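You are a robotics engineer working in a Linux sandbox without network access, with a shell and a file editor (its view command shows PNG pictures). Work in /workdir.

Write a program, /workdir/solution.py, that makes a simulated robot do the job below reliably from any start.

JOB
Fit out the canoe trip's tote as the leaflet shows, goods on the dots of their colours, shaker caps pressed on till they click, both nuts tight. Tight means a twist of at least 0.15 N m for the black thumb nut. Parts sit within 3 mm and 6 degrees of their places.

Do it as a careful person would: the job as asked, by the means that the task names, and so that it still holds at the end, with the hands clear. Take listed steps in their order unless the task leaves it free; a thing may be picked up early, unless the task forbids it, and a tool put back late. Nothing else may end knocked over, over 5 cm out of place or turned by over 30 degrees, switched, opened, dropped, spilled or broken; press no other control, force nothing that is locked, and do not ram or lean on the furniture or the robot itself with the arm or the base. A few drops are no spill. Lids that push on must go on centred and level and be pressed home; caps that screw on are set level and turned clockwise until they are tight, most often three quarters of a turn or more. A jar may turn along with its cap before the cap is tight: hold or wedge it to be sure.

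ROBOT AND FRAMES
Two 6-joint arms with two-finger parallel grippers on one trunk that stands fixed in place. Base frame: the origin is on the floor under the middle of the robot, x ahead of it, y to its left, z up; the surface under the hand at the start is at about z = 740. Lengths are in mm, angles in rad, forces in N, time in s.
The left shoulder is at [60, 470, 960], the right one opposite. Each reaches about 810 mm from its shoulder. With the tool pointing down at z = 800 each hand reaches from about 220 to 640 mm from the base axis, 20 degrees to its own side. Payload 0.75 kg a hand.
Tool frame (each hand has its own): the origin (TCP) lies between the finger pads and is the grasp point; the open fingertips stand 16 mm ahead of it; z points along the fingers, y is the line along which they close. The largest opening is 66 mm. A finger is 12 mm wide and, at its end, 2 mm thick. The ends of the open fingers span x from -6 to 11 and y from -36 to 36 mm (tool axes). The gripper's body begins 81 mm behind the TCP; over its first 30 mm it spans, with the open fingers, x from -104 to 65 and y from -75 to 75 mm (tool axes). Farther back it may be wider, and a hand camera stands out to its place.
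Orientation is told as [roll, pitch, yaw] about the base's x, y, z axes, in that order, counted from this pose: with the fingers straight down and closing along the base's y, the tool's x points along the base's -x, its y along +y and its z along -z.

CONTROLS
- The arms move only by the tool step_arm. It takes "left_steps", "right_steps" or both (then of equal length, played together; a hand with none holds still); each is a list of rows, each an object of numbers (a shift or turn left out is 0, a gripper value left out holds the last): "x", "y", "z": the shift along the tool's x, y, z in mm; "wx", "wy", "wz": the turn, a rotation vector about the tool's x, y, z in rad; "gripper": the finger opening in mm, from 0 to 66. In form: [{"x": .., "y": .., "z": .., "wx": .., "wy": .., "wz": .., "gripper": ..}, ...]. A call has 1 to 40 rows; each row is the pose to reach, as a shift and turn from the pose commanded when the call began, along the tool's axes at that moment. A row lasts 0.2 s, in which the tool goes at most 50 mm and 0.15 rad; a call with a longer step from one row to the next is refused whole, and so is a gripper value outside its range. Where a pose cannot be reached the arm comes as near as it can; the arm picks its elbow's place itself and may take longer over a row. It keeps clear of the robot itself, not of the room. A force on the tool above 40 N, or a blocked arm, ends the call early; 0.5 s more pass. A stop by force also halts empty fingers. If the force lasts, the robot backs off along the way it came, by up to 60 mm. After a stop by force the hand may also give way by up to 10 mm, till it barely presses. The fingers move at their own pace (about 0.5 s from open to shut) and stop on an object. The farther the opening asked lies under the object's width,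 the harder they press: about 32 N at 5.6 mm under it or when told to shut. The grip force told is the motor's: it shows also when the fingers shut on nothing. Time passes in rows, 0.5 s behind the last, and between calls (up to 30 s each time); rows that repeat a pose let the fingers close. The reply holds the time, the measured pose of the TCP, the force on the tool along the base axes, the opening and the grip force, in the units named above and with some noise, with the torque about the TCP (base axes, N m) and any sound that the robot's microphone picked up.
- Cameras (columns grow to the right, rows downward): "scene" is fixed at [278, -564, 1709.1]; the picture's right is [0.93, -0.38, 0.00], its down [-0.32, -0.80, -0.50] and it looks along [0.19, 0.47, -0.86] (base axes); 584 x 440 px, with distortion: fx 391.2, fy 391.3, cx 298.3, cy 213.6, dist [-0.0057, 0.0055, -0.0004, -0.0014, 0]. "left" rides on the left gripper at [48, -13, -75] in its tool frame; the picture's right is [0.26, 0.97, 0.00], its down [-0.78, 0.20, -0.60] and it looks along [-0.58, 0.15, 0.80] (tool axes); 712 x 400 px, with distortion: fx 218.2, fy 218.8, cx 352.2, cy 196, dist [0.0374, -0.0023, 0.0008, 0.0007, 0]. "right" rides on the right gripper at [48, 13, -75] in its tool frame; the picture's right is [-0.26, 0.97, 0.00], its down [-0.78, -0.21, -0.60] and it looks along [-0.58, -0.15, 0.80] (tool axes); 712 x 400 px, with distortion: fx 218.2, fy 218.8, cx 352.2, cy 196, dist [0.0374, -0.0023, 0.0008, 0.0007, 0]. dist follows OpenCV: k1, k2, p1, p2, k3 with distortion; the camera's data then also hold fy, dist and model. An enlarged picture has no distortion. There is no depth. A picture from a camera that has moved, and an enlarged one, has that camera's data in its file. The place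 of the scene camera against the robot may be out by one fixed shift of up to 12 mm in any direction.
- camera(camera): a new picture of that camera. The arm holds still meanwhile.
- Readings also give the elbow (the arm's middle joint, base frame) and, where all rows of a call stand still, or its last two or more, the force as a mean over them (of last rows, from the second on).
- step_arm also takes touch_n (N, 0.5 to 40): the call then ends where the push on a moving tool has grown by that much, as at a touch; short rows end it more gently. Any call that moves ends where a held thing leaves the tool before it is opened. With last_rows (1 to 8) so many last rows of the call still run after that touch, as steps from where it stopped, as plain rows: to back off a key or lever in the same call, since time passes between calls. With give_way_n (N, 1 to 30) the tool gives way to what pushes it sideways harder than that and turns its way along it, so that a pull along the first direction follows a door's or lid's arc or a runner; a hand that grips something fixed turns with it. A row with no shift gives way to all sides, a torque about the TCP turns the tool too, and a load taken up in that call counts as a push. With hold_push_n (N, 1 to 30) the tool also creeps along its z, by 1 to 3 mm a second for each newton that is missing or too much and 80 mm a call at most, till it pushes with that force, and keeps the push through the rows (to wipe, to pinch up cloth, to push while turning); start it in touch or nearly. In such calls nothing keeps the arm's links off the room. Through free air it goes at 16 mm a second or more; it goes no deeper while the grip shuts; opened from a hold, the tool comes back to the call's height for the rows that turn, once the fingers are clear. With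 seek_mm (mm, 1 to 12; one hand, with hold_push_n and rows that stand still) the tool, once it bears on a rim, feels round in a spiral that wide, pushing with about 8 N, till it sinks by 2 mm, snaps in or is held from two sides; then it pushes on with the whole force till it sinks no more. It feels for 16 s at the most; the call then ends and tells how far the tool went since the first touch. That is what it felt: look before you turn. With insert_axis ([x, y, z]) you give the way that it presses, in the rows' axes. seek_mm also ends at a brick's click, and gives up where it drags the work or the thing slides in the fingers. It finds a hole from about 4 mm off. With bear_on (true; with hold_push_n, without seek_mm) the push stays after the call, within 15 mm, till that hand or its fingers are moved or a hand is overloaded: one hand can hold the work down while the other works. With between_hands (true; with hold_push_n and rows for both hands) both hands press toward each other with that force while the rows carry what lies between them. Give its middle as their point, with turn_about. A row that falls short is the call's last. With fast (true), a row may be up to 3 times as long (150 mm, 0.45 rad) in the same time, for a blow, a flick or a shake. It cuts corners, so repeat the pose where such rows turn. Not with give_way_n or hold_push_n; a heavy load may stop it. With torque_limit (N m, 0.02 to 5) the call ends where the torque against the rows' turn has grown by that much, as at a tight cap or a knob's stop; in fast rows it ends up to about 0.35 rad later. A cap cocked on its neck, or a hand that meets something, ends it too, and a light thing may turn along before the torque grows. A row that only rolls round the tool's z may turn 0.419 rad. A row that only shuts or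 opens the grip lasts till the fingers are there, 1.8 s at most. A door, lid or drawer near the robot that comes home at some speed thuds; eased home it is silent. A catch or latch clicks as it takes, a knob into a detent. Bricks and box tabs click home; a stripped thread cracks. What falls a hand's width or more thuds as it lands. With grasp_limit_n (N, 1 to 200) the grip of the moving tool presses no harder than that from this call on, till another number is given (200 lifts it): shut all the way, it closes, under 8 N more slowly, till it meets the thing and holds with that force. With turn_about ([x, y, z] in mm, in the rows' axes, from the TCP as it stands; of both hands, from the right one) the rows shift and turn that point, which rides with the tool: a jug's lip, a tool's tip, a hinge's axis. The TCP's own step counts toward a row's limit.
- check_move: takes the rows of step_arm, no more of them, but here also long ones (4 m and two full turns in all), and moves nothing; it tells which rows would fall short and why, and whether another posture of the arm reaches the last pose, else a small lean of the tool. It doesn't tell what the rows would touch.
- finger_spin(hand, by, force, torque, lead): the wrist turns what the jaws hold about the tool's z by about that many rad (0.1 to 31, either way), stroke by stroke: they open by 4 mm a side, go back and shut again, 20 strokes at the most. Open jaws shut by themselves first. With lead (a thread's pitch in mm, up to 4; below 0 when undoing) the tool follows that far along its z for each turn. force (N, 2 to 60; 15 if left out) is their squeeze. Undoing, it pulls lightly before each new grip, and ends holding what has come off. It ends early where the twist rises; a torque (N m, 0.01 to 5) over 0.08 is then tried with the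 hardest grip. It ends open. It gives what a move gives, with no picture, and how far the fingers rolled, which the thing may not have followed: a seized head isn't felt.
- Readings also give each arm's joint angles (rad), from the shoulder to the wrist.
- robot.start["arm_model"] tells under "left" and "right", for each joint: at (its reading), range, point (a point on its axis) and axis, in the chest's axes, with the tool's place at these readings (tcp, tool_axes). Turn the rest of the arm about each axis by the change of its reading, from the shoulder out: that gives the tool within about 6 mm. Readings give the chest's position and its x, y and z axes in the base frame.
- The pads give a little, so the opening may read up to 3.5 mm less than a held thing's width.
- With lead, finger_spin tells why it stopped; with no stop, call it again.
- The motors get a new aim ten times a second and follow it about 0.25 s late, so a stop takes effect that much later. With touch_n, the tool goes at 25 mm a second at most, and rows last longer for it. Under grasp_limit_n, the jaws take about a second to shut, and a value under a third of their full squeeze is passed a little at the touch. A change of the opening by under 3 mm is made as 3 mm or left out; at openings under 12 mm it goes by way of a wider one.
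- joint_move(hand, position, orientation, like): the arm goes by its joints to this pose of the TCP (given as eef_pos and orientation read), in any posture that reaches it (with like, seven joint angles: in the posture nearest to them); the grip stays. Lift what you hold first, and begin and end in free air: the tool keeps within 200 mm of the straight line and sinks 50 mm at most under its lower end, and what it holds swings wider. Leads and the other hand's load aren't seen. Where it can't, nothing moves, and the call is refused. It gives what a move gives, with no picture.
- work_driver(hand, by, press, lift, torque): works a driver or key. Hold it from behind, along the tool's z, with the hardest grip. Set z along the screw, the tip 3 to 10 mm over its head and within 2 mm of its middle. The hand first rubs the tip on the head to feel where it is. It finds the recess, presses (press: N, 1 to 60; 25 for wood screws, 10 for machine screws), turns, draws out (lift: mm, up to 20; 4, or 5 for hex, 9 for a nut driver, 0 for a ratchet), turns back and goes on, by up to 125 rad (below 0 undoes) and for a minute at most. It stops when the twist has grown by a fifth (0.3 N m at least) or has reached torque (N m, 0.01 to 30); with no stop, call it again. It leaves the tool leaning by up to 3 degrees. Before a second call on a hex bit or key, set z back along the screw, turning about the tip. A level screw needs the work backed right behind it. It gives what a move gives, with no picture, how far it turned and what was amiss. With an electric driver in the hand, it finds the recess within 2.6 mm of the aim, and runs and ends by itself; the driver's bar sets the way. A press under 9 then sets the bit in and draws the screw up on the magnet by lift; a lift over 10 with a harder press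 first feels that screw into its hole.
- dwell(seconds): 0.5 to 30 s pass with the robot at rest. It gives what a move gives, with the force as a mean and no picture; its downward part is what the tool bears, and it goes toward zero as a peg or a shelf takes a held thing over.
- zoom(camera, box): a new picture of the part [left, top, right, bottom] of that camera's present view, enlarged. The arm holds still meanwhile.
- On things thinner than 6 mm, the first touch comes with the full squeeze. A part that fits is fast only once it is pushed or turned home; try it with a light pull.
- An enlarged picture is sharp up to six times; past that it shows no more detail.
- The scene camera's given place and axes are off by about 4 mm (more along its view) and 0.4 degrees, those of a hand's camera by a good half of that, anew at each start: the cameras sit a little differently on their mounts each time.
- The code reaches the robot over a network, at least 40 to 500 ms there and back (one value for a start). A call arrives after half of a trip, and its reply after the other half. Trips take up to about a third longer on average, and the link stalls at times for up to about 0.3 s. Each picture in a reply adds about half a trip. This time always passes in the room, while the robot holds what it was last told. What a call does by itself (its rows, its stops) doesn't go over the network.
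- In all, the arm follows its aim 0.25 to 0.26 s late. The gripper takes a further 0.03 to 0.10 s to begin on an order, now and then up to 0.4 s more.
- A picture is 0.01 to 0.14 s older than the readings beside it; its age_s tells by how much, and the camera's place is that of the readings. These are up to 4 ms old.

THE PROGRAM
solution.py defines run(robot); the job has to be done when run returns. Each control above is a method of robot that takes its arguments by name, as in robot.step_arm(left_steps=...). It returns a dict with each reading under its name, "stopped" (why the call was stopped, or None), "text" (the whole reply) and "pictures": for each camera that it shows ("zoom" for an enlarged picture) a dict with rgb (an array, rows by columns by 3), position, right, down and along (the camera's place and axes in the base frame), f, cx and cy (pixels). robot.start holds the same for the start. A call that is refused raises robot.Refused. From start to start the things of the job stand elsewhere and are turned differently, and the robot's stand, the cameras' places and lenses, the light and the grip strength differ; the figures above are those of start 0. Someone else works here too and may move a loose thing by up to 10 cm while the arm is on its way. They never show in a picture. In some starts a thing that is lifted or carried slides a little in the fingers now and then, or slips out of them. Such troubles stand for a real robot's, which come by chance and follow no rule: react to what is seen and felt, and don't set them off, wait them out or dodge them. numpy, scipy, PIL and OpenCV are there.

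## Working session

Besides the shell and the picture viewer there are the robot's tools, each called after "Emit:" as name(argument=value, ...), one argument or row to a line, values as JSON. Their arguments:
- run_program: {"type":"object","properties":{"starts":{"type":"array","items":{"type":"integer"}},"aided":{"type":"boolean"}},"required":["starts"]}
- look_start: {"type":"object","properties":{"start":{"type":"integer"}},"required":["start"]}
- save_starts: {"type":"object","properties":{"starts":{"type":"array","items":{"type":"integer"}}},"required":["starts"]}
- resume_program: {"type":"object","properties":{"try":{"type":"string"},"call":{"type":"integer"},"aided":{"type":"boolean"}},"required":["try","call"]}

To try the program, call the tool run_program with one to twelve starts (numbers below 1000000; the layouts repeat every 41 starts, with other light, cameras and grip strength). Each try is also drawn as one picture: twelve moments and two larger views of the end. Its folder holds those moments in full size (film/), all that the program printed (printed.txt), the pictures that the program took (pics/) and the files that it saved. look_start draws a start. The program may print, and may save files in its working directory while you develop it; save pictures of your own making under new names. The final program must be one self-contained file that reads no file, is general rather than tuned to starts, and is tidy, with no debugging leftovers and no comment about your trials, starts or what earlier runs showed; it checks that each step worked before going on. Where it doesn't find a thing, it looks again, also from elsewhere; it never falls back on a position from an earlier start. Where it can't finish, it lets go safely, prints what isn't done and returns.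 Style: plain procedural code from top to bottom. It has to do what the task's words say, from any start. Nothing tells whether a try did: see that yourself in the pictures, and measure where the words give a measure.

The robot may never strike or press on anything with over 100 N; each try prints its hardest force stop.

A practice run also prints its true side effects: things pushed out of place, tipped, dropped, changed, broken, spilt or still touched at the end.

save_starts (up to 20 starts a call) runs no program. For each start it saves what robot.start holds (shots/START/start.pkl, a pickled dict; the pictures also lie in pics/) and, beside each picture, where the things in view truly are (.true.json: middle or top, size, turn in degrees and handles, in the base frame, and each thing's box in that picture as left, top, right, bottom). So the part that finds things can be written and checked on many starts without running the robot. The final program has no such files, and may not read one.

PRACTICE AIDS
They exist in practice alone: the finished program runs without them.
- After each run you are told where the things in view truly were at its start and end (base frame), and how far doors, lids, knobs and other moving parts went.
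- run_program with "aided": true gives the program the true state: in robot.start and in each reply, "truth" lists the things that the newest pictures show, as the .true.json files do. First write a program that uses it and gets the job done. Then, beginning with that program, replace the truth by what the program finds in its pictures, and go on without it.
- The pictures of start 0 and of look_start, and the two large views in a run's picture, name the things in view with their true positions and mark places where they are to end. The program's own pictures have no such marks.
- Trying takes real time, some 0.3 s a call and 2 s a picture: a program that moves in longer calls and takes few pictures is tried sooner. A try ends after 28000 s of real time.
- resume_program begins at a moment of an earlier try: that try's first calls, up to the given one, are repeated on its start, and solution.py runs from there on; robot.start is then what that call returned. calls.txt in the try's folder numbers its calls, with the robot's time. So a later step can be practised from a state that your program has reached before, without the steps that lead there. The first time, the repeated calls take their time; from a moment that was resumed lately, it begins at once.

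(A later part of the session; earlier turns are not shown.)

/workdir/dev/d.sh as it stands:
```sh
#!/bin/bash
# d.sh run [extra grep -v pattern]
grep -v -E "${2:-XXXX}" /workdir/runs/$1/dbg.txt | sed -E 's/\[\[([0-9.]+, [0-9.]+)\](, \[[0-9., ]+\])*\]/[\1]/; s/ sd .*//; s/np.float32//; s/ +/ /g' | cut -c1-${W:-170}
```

Emit:
run_program(
  starts=[0,3,4,6,13,15,16,17,18,19],
)

```text
start 0: the program ran to its end; ended at 1727 s after 892 calls; force stops 0; side effects: none; picture: runs/043_start0/film.png
truly, at the start (base frame, mm): plywood tote middle [449.0, -35.0, 828.0], turned -88.0 degrees; long divider middle [470.0, 220.0, 778.0], turned 0.0 degrees; short divider middle [470.0, 260.0, 778.0], turned 0.0 degrees; short divider middle [470.0, 300.0, 778.0], turned 0.0 degrees; short divider middle [470.0, 340.0, 778.0], turned 0.0 degrees; salt shaker middle [632.0, -78.0, 782.0], turned 179.0 degrees; pepper shaker middle [556.0, -261.0, 782.0], turned -3.0 degrees; cinnamon shaker middle [535.0, -472.0, 782.0], turned 107.0 degrees; chili shaker middle [440.0, -276.0, 782.0], turned 156.0 degrees; oil flask middle [320.0, -463.0, 797.0], turned 138.0 degrees; syrup flask middle [579.0, -185.0, 797.0], turned 107.0 degrees; soap flask middle [438.0, -375.0, 797.0], turned -18.0 degrees; match tin middle [593.0, -372.0, 787.0], turned -175.0 degrees; carrying bar middle [336.0, -17.0, 748.0], turned -92.0 degrees; shaker cap middle [347.0, -233.0, 747.0], turned 5.0 degrees; shaker cap middle [329.0, -352.0, 747.0], turned -74.0 degrees
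truly, at the end (base frame, mm): plywood tote middle [351.0, 12.0, 828.0], turned -89.0 degrees; long divider middle [350.0, 12.0, 779.0], turned -89.0 degrees; short divider middle [352.0, -54.0, 779.0], turned 1.0 degrees; short divider middle [351.0, 12.0, 779.0], turned 1.0 degrees; short divider middle [349.0, 78.0, 779.0], turned 1.0 degrees; salt shaker middle [316.0, 110.0, 791.0], turned -151.0 degrees; pepper shaker middle [317.0, 44.0, 791.0], turned 28.0 degrees; cinnamon shaker middle [317.0, -22.0, 791.0], turned 157.0 degrees; chili shaker middle [320.0, -88.0, 791.0], turned 142.0 degrees; oil flask middle [380.0, 111.0, 806.0], turned 169.0 degrees; syrup flask middle [383.0, 46.0, 806.0], turned 138.0 degrees; soap flask middle [385.0, -20.0, 806.0], turned 23.0 degrees; match tin middle [386.0, -86.0, 796.0], turned -115.0 degrees; carrying bar middle [351.0, 12.0, 898.0], turned -89.0 degrees; shaker cap middle [317.0, 44.0, 831.0], turned 25.0 degrees; shaker cap middle [317.0, -22.0, 831.0], turned -43.0 degrees

start 3: the program ran to its end; ended at 2079 s after 999 calls; force stops 0; side effects: none; picture: runs/043_start3/film.png
truly, at the start (base frame, mm): plywood tote middle [558.0, 4.0, 828.0], turned 127.0 degrees; long divider middle [520.0, 220.0, 778.0], turned 0.0 degrees; short divider middle [520.0, 260.0, 778.0], turned 0.0 degrees; short divider middle [520.0, 300.0, 778.0], turned 0.0 degrees; short divider middle [520.0, 340.0, 778.0], turned 0.0 degrees; salt shaker middle [463.0, -284.0, 782.0], turned 36.0 degrees; pepper shaker middle [343.0, -392.0, 782.0], turned 90.0 degrees; cinnamon shaker middle [733.0, -302.0, 782.0], turned -19.0 degrees; chili shaker middle [515.0, -391.0, 782.0], turned -60.0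 degrees; oil flask middle [585.0, -243.0, 797.0], turned -46.0 degrees; syrup flask middle [702.0, -227.0, 797.0], turned -82.0 degrees; soap flask middle [642.0, -502.0, 797.0], turned -71.0 degrees; match tin middle [614.0, -363.0, 787.0], turned -71.0 degrees; carrying bar middle [360.0, 8.0, 748.0], turned -96.0 degrees; shaker cap middle [360.0, -213.0, 747.0], turned -82.0 degrees; shaker cap middle [361.0, -297.0, 747.0], turned 146.0 degrees
truly, at the end (base frame, mm): plywood tote middle [403.0, 29.0, 828.0], turned 90.0 degrees; long divider middle [404.0, 28.0, 779.0], turned -90.0 degrees; short divider middle [403.0, -37.0, 779.0], turned 0.0 degrees; short divider middle [404.0, 29.0, 779.0], turned 0.0 degrees; short divider middle [404.0, 95.0, 779.0], turned 0.0 degrees; salt shaker middle [436.0, -69.0, 791.0], turned 56.0 degrees; pepper shaker middle [438.0, -3.0, 791.0], turned 119.0 degrees; cinnamon shaker middle [436.0, 62.0, 791.0], turned 50.0 degrees; chili shaker middle [437.0, 127.0, 791.0], turned -150.0 degrees; oil flask middle [371.0, -69.0, 806.0], turned -6.0 degrees; syrup flask middle [370.0, -4.0, 806.0], turned 7.0 degrees; soap flask middle [372.0, 63.0, 806.0], turned -2.0 degrees; match tin middle [372.0, 129.0, 796.0], turned -11.0 degrees; carrying bar middle [403.0, 29.0, 898.0], turned -90.0 degrees; shaker cap middle [438.0, -3.0, 831.0], turned -73.0 degrees; shaker cap middle [436.0, 62.0, 831.0], turned -134.0 degrees

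start 4: the program ran to its end; ended at 2144 s after 1117 calls; force stops 0; side effects: none; picture: runs/043_start4/film.png
truly, at the start (base frame, mm): plywood tote middle [429.0, 55.0, 828.0], turned -91.0 degrees; long divider middle [420.0, 270.0, 778.0], turned 0.0 degrees; short divider middle [420.0, 310.0, 778.0], turned 0.0 degrees; short divider middle [420.0, 350.0, 778.0], turned 0.0 degrees; short divider middle [420.0, 390.0, 778.0], turned 0.0 degrees; salt shaker middle [436.0, -265.0, 782.0], turned -25.0 degrees; pepper shaker middle [588.0, 95.0, 782.0], turned -56.0 degrees; cinnamon shaker middle [677.0, -338.0, 782.0], turned 11.0 degrees; chili shaker middle [536.0, -208.0, 782.0], turned -29.0 degrees; oil flask middle [368.0, -390.0, 797.0], turned 2.0 degrees; syrup flask middle [462.0, -141.0, 797.0], turned -5.0 degrees; soap flask middle [508.0, -364.0, 797.0], turned -173.0 degrees; match tin middle [648.0, -190.0, 787.0], turned -157.0 degrees; carrying bar middle [286.0, 84.0, 748.0], turned 93.0 degrees; shaker cap middle [306.0, -138.0, 747.0], turned -161.0 degrees; shaker cap middle [325.0, -465.0, 747.0], turned -172.0 degrees
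truly, at the end (base frame, mm): plywood tote middle [431.0, 56.0, 828.0], turned -90.0 degrees; long divider middle [431.0, 56.0, 779.0], turned -90.0 degrees; short divider middle [431.0, -10.0, 779.0], turned 0.0 degrees; short divider middle [431.0, 56.0, 779.0], turned 0.0 degrees; short divider middle [432.0, 122.0, 779.0], turned 0.0 degrees; salt shaker middle [398.0, 156.0, 791.0], turned 54.0 degrees; pepper shaker middle [398.0, 89.0, 791.0], turned -70.0 degrees; cinnamon shaker middle [397.0, 24.0, 791.0], turned 51.0 degrees; chili shaker middle [398.0, -42.0, 791.0], turned -48.0 degrees; oil flask middle [464.0, 155.0, 806.0], turned 51.0 degrees; syrup flask middle [465.0, 89.0, 806.0], turned -5.0 degrees; soap flask middle [465.0, 24.0, 806.0], turned -133.0 degrees; match tin middle [462.0, -43.0, 796.0], turned 163.0 degrees; carrying bar middle [431.0, 56.0, 898.0], turned 90.0 degrees; shaker cap middle [398.0, 89.0, 831.0], turned -150.0 degrees; shaker cap middle [398.0, -42.0, 831.0], turned -152.0 degrees
Mishap: the pepper shaker isn't where it was.

start 6: the program ran to its end; ended at 2519 s after 1267 calls; force stops 0; side effects: none; picture: runs/043_start6/film.png
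truly, at the start (base frame, mm): plywood tote middle [596.0, 81.0, 828.0], turned 106.0 degrees; long divider middle [520.0, 270.0, 778.0], turned 0.0 degrees; short divider middle [520.0, 310.0, 778.0], turned 0.0 degrees; short divider middle [520.0, 350.0, 778.0], turned 0.0 degrees; short divider middle [520.0, 390.0, 778.0], turned 0.0 degrees; salt shaker middle [435.0, -425.0, 782.0], turned 92.0 degrees; pepper shaker middle [557.0, -151.0, 782.0], turned 124.0 degrees; cinnamon shaker middle [637.0, -239.0, 782.0], turned -7.0 degrees; chili shaker middle [371.0, -177.0, 782.0], turned -88.0 degrees; oil flask middle [527.0, -251.0, 797.0], turned -38.0 degrees; syrup flask middle [714.0, -308.0, 797.0], turned 59.0 degrees; soap flask middle [716.0, -148.0, 797.0], turned -166.0 degrees; match tin middle [662.0, -444.0, 787.0], turned 136.0 degrees; carrying bar middle [386.0, 29.0, 748.0], turned 102.0 degrees; shaker cap middle [460.0, -332.0, 747.0], turned 64.0 degrees; shaker cap middle [367.0, -311.0, 747.0], turned 98.0 degrees
truly, at the end (base frame, mm): plywood tote middle [423.0, 76.0, 828.0], turned 91.0 degrees; long divider middle [423.0, 76.0, 779.0], turned -89.0 degrees; short divider middle [424.0, 10.0, 779.0], turned 1.0 degrees; short divider middle [423.0, 76.0, 779.0], turned 1.0 degrees; short divider middle [422.0, 142.0, 779.0], turned 1.0 degrees; salt shaker middle [457.0, -23.0, 791.0], turned 28.0 degrees; pepper shaker middle [457.0, 43.0, 791.0], turned -167.0 degrees; cinnamon shaker middle [455.0, 109.0, 791.0], turned -77.0 degrees; chili shaker middle [454.0, 176.0, 791.0], turned 103.0 degrees; oil flask middle [391.0, -22.0, 806.0], turned 7.0 degrees; syrup flask middle [390.0, 43.0, 806.0], turned 100.0 degrees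; soap flask middle [389.0, 107.0, 806.0], turned -156.0 degrees; match tin middle [388.0, 174.0, 796.0], turned -154.0 degrees; carrying bar middle [423.0, 75.0, 898.0], turned 91.0 degrees; shaker cap middle [455.0, 109.0, 831.0], turned 53.0 degrees; shaker cap middle [457.0, 43.0, 831.0], turned 146.0 degrees
Mishap: the left hand was stopped on its way.
Mishap: the left hand was stopped on its way.

start 13: the program ran to its end; ended at 1220 s after 714 calls; force stops 0; side effects: none; picture: runs/043_start13/film.png
truly, at the start (base frame, mm): plywood tote middle [514.0, 54.0, 828.0], turned 86.0 degrees; long divider middle [420.0, 270.0, 778.0], turned 0.0 degrees; short divider middle [420.0, 310.0, 778.0], turned 0.0 degrees; short divider middle [420.0, 350.0, 778.0], turned 0.0 degrees; short divider middle [420.0, 390.0, 778.0], turned 0.0 degrees; salt shaker middle [353.0, -35.0, 782.0], turned -69.0 degrees; pepper shaker middle [692.0, -351.0, 782.0], turned -3.0 degrees; cinnamon shaker middle [396.0, -484.0, 782.0], turned -24.0 degrees; chili shaker middle [346.0, 104.0, 782.0], turned -86.0 degrees; oil flask middle [316.0, -308.0, 797.0], turned -25.0 degrees; syrup flask middle [599.0, -185.0, 797.0], turned -92.0 degrees; soap flask middle [531.0, -263.0, 797.0], turned -82.0 degrees; match tin middle [428.0, -259.0, 787.0], turned -25.0 degrees; carrying bar middle [259.0, 85.0, 748.0], turned -93.0 degrees; shaker cap middle [511.0, -160.0, 747.0], turned 127.0 degrees; shaker cap middle [426.0, -164.0, 747.0], turned -36.0 degrees
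truly, at the end (base frame, mm): plywood tote middle [463.0, 69.0, 828.0], turned 79.0 degrees; long divider middle [464.0, 69.0, 779.0], turned -101.0 degrees; short divider middle [451.0, 4.0, 779.0], turned -11.0 degrees; short divider middle [464.0, 69.0, 779.0], turned -11.0 degrees; short divider middle [477.0, 134.0, 779.0], turned -11.0 degrees; salt shaker middle [355.0, -99.0, 782.0], turned -70.0 degrees; pepper shaker middle [489.0, 31.0, 791.0], turned 76.0 degrees; cinnamon shaker middle [502.0, 96.0, 791.0], turned 63.0 degrees; chili shaker middle [346.0, 104.0, 782.0], turned -86.0 degrees; oil flask middle [412.0, -22.0, 806.0], turned 4.0 degrees; syrup flask middle [426.0, 43.0, 806.0], turned -63.0 degrees; soap flask middle [438.0, 107.0, 806.0], turned -24.0 degrees; match tin middle [450.0, 173.0, 796.0], turned 123.0 degrees; carrying bar middle [259.0, 85.0, 748.0], turned -93.0 degrees; shaker cap middle [511.0, -160.0, 747.0], turned 127.0 degrees; shaker cap middle [426.0, -164.0, 747.0], turned -36.0 degrees
Mishap: no hand can bring the salt shaker to its place.
Mishap: no hand can bring the salt shaker to its place.
Mishap: no hand can bring the salt shaker to its place.
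Mishap: no hand can bring the salt shaker to its place.
Mishap: no hand can bring the salt shaker to its place.
Mishap: no hand can bring the salt shaker to its place.
Stopped, since a step keeps failing. Not done: the salt shaker, the chili shaker, the pepper shaker's cap, the cinnamon shaker's cap, the salt shaker's cap, the chili shaker's cap, the check of the goods, the bar, starting the right nut, starting the left nut, tightening the right nut, tightening the left nut.

start 15: the program ran to its end; ended at 2083 s after 1016 calls; force stops 0; side effects: none; picture: runs/043_start15/film.png
truly, at the start (base frame, mm): plywood tote middle [401.0, 50.0, 828.0], turned -91.0 degrees; long divider middle [420.0, 270.0, 778.0], turned 0.0 degrees; short divider middle [420.0, 310.0, 778.0], turned 0.0 degrees; short divider middle [420.0, 350.0, 778.0], turned 0.0 degrees; short divider middle [420.0, 390.0, 778.0], turned 0.0 degrees; salt shaker middle [383.0, -222.0, 782.0], turned -180.0 degrees; pepper shaker middle [555.0, -1.0, 782.0], turned 124.0 degrees; cinnamon shaker middle [636.0, -448.0, 782.0], turned -158.0 degrees; chili shaker middle [357.0, -298.0, 782.0], turned -142.0 degrees; oil flask middle [619.0, -254.0, 797.0], turned 154.0 degrees; syrup flask middle [628.0, -132.0, 797.0], turned -61.0 degrees; soap flask middle [542.0, -363.0, 797.0], turned -85.0 degrees; match tin middle [544.0, -287.0, 787.0], turned -98.0 degrees; carrying bar middle [280.0, 84.0, 748.0], turned -93.0 degrees; shaker cap middle [443.0, -478.0, 747.0], turned 133.0 degrees; shaker cap middle [524.0, -192.0, 747.0], turned -156.0 degrees
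truly, at the end (base frame, mm): plywood tote middle [401.0, 49.0, 828.0], turned -91.0 degrees; long divider middle [401.0, 50.0, 779.0], turned 89.0 degrees; short divider middle [400.0, -16.0, 779.0], turned -1.0 degrees; short divider middle [401.0, 49.0, 779.0], turned -1.0 degrees; short divider middle [402.0, 115.0, 779.0], turned -1.0 degrees; salt shaker middle [370.0, 148.0, 791.0], turned 179.0 degrees; pepper shaker middle [369.0, 84.0, 791.0], turned 114.0 degrees; cinnamon shaker middle [367.0, 18.0, 791.0], turned -110.0 degrees; chili shaker middle [367.0, -49.0, 791.0], turned -162.0 degrees; oil flask middle [435.0, 147.0, 806.0], turned -97.0 degrees; syrup flask middle [434.0, 81.0, 806.0], turned -34.0 degrees; soap flask middle [433.0, 17.0, 806.0], turned -56.0 degrees; match tin middle [432.0, -50.0, 796.0], turned -49.0 degrees; carrying bar middle [402.0, 50.0, 898.0], turned -91.0 degrees; shaker cap middle [370.0, 148.0, 831.0], turned -99.0 degrees; shaker cap middle [369.0, 84.0, 831.0], turned -127.0 degrees

start 16: the program ran to its end; ended at 848 s after 383 calls; force stops 0; side effects: none; picture: runs/043_start16/film.png
truly, at the start (base frame, mm): plywood tote middle [496.0, 66.0, 828.0], turned 91.0 degrees; long divider middle [420.0, 270.0, 778.0], turned 0.0 degrees; short divider middle [420.0, 310.0, 778.0], turned 0.0 degrees; short divider middle [420.0, 350.0, 778.0], turned 0.0 degrees; short divider middle [420.0, 390.0, 778.0], turned 0.0 degrees; salt shaker middle [383.0, -248.0, 782.0], turned -172.0 degrees; pepper shaker middle [628.0, -429.0, 782.0], turned -26.0 degrees; cinnamon shaker middle [705.0, -302.0, 782.0], turned -104.0 degrees; chili shaker middle [544.0, -161.0, 782.0],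 turned -99.0 degrees; oil flask middle [408.0, -335.0, 797.0], turned -77.0 degrees; syrup flask middle [541.0, -245.0, 797.0], turned -129.0 degrees; soap flask middle [522.0, -334.0, 797.0], turned -94.0 degrees; match tin middle [695.0, -226.0, 787.0], turned -10.0 degrees; carrying bar middle [313.0, 16.0, 748.0], turned 92.0 degrees; shaker cap middle [282.0, -251.0, 747.0], turned -110.0 degrees; shaker cap middle [276.0, -341.0, 747.0], turned -133.0 degrees
truly, at the end (base frame, mm): plywood tote middle [382.0, 72.0, 828.0], turned 103.0 degrees; long divider middle [382.0, 72.0, 779.0], turned -78.0 degrees; short divider middle [396.0, 7.0, 779.0], turned 13.0 degrees; short divider middle [381.0, 72.0, 779.0], turned 13.0 degrees; short divider middle [368.0, 136.0, 779.0], turned 13.0 degrees; salt shaker middle [383.0, -248.0, 782.0], turned -172.0 degrees; pepper shaker middle [628.0, -429.0, 782.0], turned -26.0 degrees; cinnamon shaker middle [705.0, -302.0, 782.0], turned -104.0 degrees; chili shaker middle [544.0, -161.0, 782.0], turned -99.0 degrees; oil flask middle [372.0, -32.0, 806.0], turned -24.0 degrees; syrup flask middle [357.0, 33.0, 806.0], turned -105.0 degrees; soap flask middle [342.0, 97.0, 806.0], turned -31.0 degrees; match tin middle [219.0, 8.0, 763.0], turned 147.0 degrees; carrying bar middle [404.0, 524.0, 748.0], turned -180.0 degrees; shaker cap middle [282.0, -251.0, 747.0], turned -110.0 degrees; shaker cap middle [276.0, -341.0, 747.0], turned -133.0 degrees
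Mishap: the left hand was stopped on its way.
Mishap: the left hand can't draw back.
Mishap: the left hand can't draw back.
Mishap: the left hand can't draw back.
Mishap: the left hand can't draw back.
Mishap: the left hand can't draw back.
Stopped, since a step keeps failing. Not done: the match tin, the pepper shaker, the cinnamon shaker, the salt shaker, the chili shaker, the pepper shaker's cap, the cinnamon shaker's cap, the salt shaker's cap, the chili shaker's cap, the check of the goods, the bar, starting the right nut, starting the left nut, tightening the right nut, tightening the left nut.
The hands aren't drawn back, since the left hand can't draw back.

start 17: the program ran to its end; ended at 1916 s after 1036 calls; force stops 0; side effects: none; picture: runs/043_start17/film.png
truly, at the start (base frame, mm): plywood tote middle [412.0, 44.0, 828.0], turned -88.0 degrees; long divider middle [420.0, 270.0, 778.0], turned 0.0 degrees; short divider middle [420.0, 310.0, 778.0], turned 0.0 degrees; short divider middle [420.0, 350.0, 778.0], turned 0.0 degrees; short divider middle [420.0, 390.0, 778.0], turned 0.0 degrees; salt shaker middle [342.0, -260.0, 782.0], turned 19.0 degrees; pepper shaker middle [506.0, -460.0, 782.0], turned 111.0 degrees; cinnamon shaker middle [485.0, -234.0, 782.0], turned -156.0 degrees; chili shaker middle [367.0, -156.0, 782.0], turned -101.0 degrees; oil flask middle [693.0, -343.0, 797.0], turned -66.0 degrees; syrup flask middle [548.0, 112.0, 797.0], turned -150.0 degrees; soap flask middle [431.0, -320.0, 797.0], turned -36.0 degrees; match tin middle [670.0, -210.0, 787.0], turned 131.0 degrees; carrying bar middle [270.0, -9.0, 748.0], turned -85.0 degrees; shaker cap middle [566.0, -156.0, 747.0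], turned -140.0 degrees; shaker cap middle [270.0, -279.0, 747.0], turned -96.0 degrees
truly, at the end (base frame, mm): plywood tote middle [412.0, 44.0, 828.0], turned -88.0 degrees; long divider middle [413.0, 44.0, 779.0], turned 92.0 degrees; short divider middle [415.0, -22.0, 779.0], turned 2.0 degrees; short divider middle [413.0, 44.0, 779.0], turned 2.0 degrees; short divider middle [410.0, 110.0, 779.0], turned 2.0 degrees; salt shaker middle [376.0, 141.0, 791.0], turned 72.0 degrees; pepper shaker middle [379.0, 75.0, 791.0], turned 163.0 degrees; cinnamon shaker middle [380.0, 11.0, 791.0], turned -134.0 degrees; chili shaker middle [384.0, -55.0, 791.0], turned -149.0 degrees; oil flask middle [441.0, 145.0, 806.0], turned -14.0 degrees; syrup flask middle [445.0, 78.0, 806.0], turned -158.0 degrees; soap flask middle [448.0, 14.0, 806.0], turned -4.0 degrees; match tin middle [449.0, -54.0, 796.0], turned 103.0 degrees; carrying bar middle [413.0, 45.0, 898.0], turned -88.0 degrees; shaker cap middle [380.0, 11.0, 831.0], turned -118.0 degrees; shaker cap middle [379.0, 75.0, 831.0], turned -69.0 degrees
Mishap: the cap isn't where it was.

start 18: the program ran to its end; ended at 1947 s after 1032 calls; force stops 0; side effects: none; picture: runs/043_start18/film.png
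truly, at the start (base frame, mm): plywood tote middle [418.0, 8.0, 828.0], turned -88.0 degrees; long divider middle [420.0, 220.0, 778.0], turned 0.0 degrees; short divider middle [420.0, 260.0, 778.0], turned 0.0 degrees; short divider middle [420.0, 300.0, 778.0], turned 0.0 degrees; short divider middle [420.0, 340.0, 778.0], turned 0.0 degrees; salt shaker middle [446.0, -375.0, 782.0], turned -86.0 degrees; pepper shaker middle [350.0, -376.0, 782.0], turned -22.0 degrees; cinnamon shaker middle [366.0, -276.0, 782.0], turned -82.0 degrees; chili shaker middle [587.0, -81.0, 782.0], turned -95.0 degrees; oil flask middle [569.0, -490.0, 797.0], turned -97.0 degrees; syrup flask middle [582.0, 20.0, 797.0], turned -79.0 degrees; soap flask middle [661.0, -304.0, 797.0], turned 86.0 degrees; match tin middle [539.0, -326.0, 787.0], turned -78.0 degrees; carrying bar middle [255.0, -7.0, 748.0], turned -87.0 degrees; shaker cap middle [487.0, -448.0, 747.0], turned -32.0 degrees; shaker cap middle [385.0, -199.0, 747.0], turned 17.0 degrees
truly, at the end (base frame, mm): plywood tote middle [406.0, 30.0, 828.0], turned -102.0 degrees; long divider middle [406.0, 30.0, 779.0], turned -102.0 degrees; short divider middle [393.0, -35.0, 779.0], turned -12.0 degrees; short divider middle [407.0, 30.0, 779.0], turned -12.0 degrees; short divider middle [419.0, 94.0, 779.0], turned -12.0 degrees; salt shaker middle [395.0, 135.0, 791.0], turned 12.0 degrees; pepper shaker middle [380.0, 68.0, 791.0], turned 18.0 degrees; cinnamon shaker middle [366.0, 4.0, 791.0], turned -64.0 degrees; chili shaker middle [353.0, -60.0, 791.0], turned 174.0 degrees; oil flask middle [459.0, 119.0, 806.0], turned -39.0 degrees; syrup flask middle [445.0, 55.0, 806.0], turned -90.0 degrees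; soap flask middle [432.0, -9.0, 806.0], turned 115.0 degrees; match tin middle [418.0, -75.0, 796.0], turned -30.0 degrees; carrying bar middle [406.0, 30.0, 898.0], turned -102.0 degrees; shaker cap middle [353.0, -60.0, 831.0], turned 25.0 degrees; shaker cap middle [380.0, 68.0, 831.0], turned 34.0 degrees
Mishap: the pepper shaker isn't where it was.

start 19: the program ran to its end; ended at 1973 s after 1105 calls; force stops 0; side effects: none; picture: runs/043_start19/film.png
truly, at the start (base frame, mm): plywood tote middle [425.0, 72.0, 828.0], turned -79.0 degrees; long divider middle [420.0, 270.0, 778.0], turned 0.0 degrees; short divider middle [420.0, 310.0, 778.0], turned 0.0 degrees; short divider middle [420.0, 350.0, 778.0], turned 0.0 degrees; short divider middle [420.0, 390.0, 778.0], turned 0.0 degrees; salt shaker middle [479.0, -346.0, 782.0], turned 71.0 degrees; pepper shaker middle [629.0, 66.0, 782.0], turned 98.0 degrees; cinnamon shaker middle [430.0, -237.0, 782.0], turned -67.0 degrees; chili shaker middle [473.0, -151.0, 782.0], turned 118.0 degrees; oil flask middle [324.0, -434.0, 797.0], turned -108.0 degrees; syrup flask middle [334.0, -243.0, 797.0], turned 70.0 degrees; soap flask middle [543.0, -269.0, 797.0], turned 167.0 degrees; match tin middle [599.0, -34.0, 787.0], turned -116.0 degrees; carrying bar middle [255.0, 69.0, 748.0], turned -88.0 degrees; shaker cap middle [349.0, -158.0, 747.0], turned 127.0 degrees; shaker cap middle [604.0, -155.0, 747.0], turned 102.0 degrees
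truly, at the end (base frame, mm): plywood tote middle [421.0, 70.0, 828.0], turned -81.0 degrees; long divider middle [421.0, 70.0, 779.0], turned -81.0 degrees; short divider middle [431.0, 5.0, 779.0], turned 9.0 degrees; short divider middle [421.0, 70.0, 779.0], turned 9.0 degrees; short divider middle [411.0, 136.0, 779.0], turned 9.0 degrees; salt shaker middle [375.0, 161.0, 791.0], turned -172.0 degrees; pepper shaker middle [383.0, 98.0, 791.0], turned 86.0 degrees; cinnamon shaker middle [394.0, 32.0, 791.0], turned -39.0 degrees; chili shaker middle [402.0, -34.0, 791.0], turned 106.0 degrees; oil flask middle [439.0, 173.0, 806.0], turned 70.0 degrees; syrup flask middle [449.0, 108.0, 806.0], turned 108.0 degrees; soap flask middle [458.0, 42.0, 806.0], turned -165.0 degrees; match tin middle [469.0, -21.0, 796.0], turned -80.0 degrees; carrying bar middle [421.0, 70.0, 898.0], turned -81.0 degrees; shaker cap middle [383.0, 98.0, 831.0], turned 136.0 degrees; shaker cap middle [375.0, 161.0, 831.0], turned 130.0 degrees
Mishap: the nut isn't where it was.
```

```bash
cd /workdir/dev; cp -r src src_1226c; W=190 ./d.sh 043_start16 | tail -32 | head -22; W=190 ./d.sh 043_start6 | grep -B4 "TROUBLE"; W=190 ./d.sh 043_start13 | grep -E "work place|aside|drag|is at|^.{12}plan .*(flask|tin|shaker)|KEEP k1[01]"; tail -12 ../runs/043_start16/calls.txt
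```

```text
[344 754s] settle right 6 0.39 [-0.16]
[345 756s] lower -2.5 [1.73, -0.76, 0.45, -0.01, -0.02, -0.11] [1.4, 2.0, 8.7]
[350 768s] settle right 5 0.77 [-0.57]
[351 770s] lower -2.5 [0.23, -0.8, 0.66, 0.0, 0.16, -0.06] [-2.7, -3.8, 4.1]
[355 775s] fit tote 0.81 1331 moved [0.07, -0.29, -0.13, -0.11, -0.07, -0.02]
[355 775s] rider oil flask 0.81 [-0.08, -0.31, 0.71]
[355 775s] on dot oil flask 0.66
[355 775s] KEEP k8
[355 775s] plan match tin right 0.81 30.0 True [262.5, 23.21, 740.0]
[357 784s] fit match tin 0.75 332 moved [-0.63, -0.14, 0.34, -0.03, -0.08, -0.0]
[362 796s] settle right 4 0.77 [-1.21]
[363 798s] gripped match tin 45.9 [3.9, -0.91, 3.58, 0.15, 0.52, -0.11]
[366 809s] held match tin [0.77, 327.0] 0.0 slid [1.36, -0.05, -0.67, 0.06, -0.09, -0.03] base [1.36, -0.05, -0.67, 0.06, -0.09, -0.03]
[368 814s] settle right 2 1.09 [-0.05]
[369 816s] lower -3 [0.96, -0.97, -0.45, 0.12, -0.33, -0.26] [-0.9, -0.8, 2.9]
[371 820s] plan match tin left 0.11 0.0 False [335.57, 158.45, 748.92]
[375 831s] fit match tin 0.56 295 moved [0.03, 0.08, 0.37, 0.05, 0.09, -0.0]
[378 838s] settle left 2 0.96 [0.44]
[379 840s] gripped match tin 45.5 [-0.1, -0.6, -0.19, 0.07, 0.09, -0.13]
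[381 844s] !! left ['heard: thud', 'stopped in row 8 (left hand): the held thing left the tool; the commanded pose is now the measured one']
[381 844s] TROUBLE the left hand was stopped on its way ['carry_out', 'put_good', 'travel', 'follow']
[381 844s] KEEP trouble380
[523 1036s] fit salt shaker 0.61 395 moved [0.74, -0.84, 0.17, -0.08, 0.15, -0.0]
[526 1041s] settle left 2 0.57 [-0.13]
[527 1043s] gripped salt shaker 46.8 [0.57, 0.29, 0.86, -0.07, -0.21, 0.03]
[529 1047s] !! left ['stopped in row 5 (left hand): the held thing left the tool; the commanded pose is now the measured one']
[529 1047s] TROUBLE the left hand was stopped on its way ['carry_out', 'put_good', 'travel', 'follow']
--
[577 1120s] fit salt shaker 0.55 385 moved [-0.19, 0.03, 0.0, 0.06, 0.12, 0.0]
[581 1128s] settle left 3 0.83 [-0.71]
[582 1130s] gripped salt shaker 46.8 [-0.04, 0.49, 1.34, 0.27, -0.13, -0.17]
[584 1134s] !! left ['stopped in row 5 (left hand): the held thing left the tool; the commanded pose is now the measured one']
[584 1134s] TROUBLE the left hand was stopped on its way ['carry_out', 'put_good', 'travel', 'follow']
[89 137s] work place 206 1.53 [464.33, 70.0] 78.0 False
[89 137s] aside salt shaker right 0.0 [1.5, 0.0, 70.0, 0.0, 180.0, 0.0] [352.97, -99.65, 740.0, 0.0, 0.0, 49.48]
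[105 177s] drag right [-48.21, 68.5, 49.59, 179.32, -0.0, 15.69]
[119 206s] dragged to [4.05, 12.14, 0.0, 0.0, 0.0, 0.93] [5.0, 5.6, -4.2]
[124 216s] is at [0.96, 12.85, -0.24, -0.11, -0.0, -0.86]
[124 216s] drag left [-48.21, 68.5, 49.59, 179.32, -0.0, 15.69]
[136 238s] dragged to [-4.19, -0.16, 0.0, 0.0, 0.0, -0.33] [2.9, -10.0, -0.9]
[141 247s] is at [-3.02, 0.72, 0.03, -0.06, 0.03, 0.55]
[469 857s] KEEP k10
[502 928s] KEEP k11
372 824.6 s step_arm
373 829.1 s step_arm
374 831.1 s step_arm
375 831.5 s zoom
376 833.3 s step_arm
377 835.6 s step_arm
378 837.9 s step_arm
379 840.3 s step_arm
380 842.2 s step_arm
381 844.4 s step_arm
382 845.9 s step_arm
383 847.9 s step_arm
```

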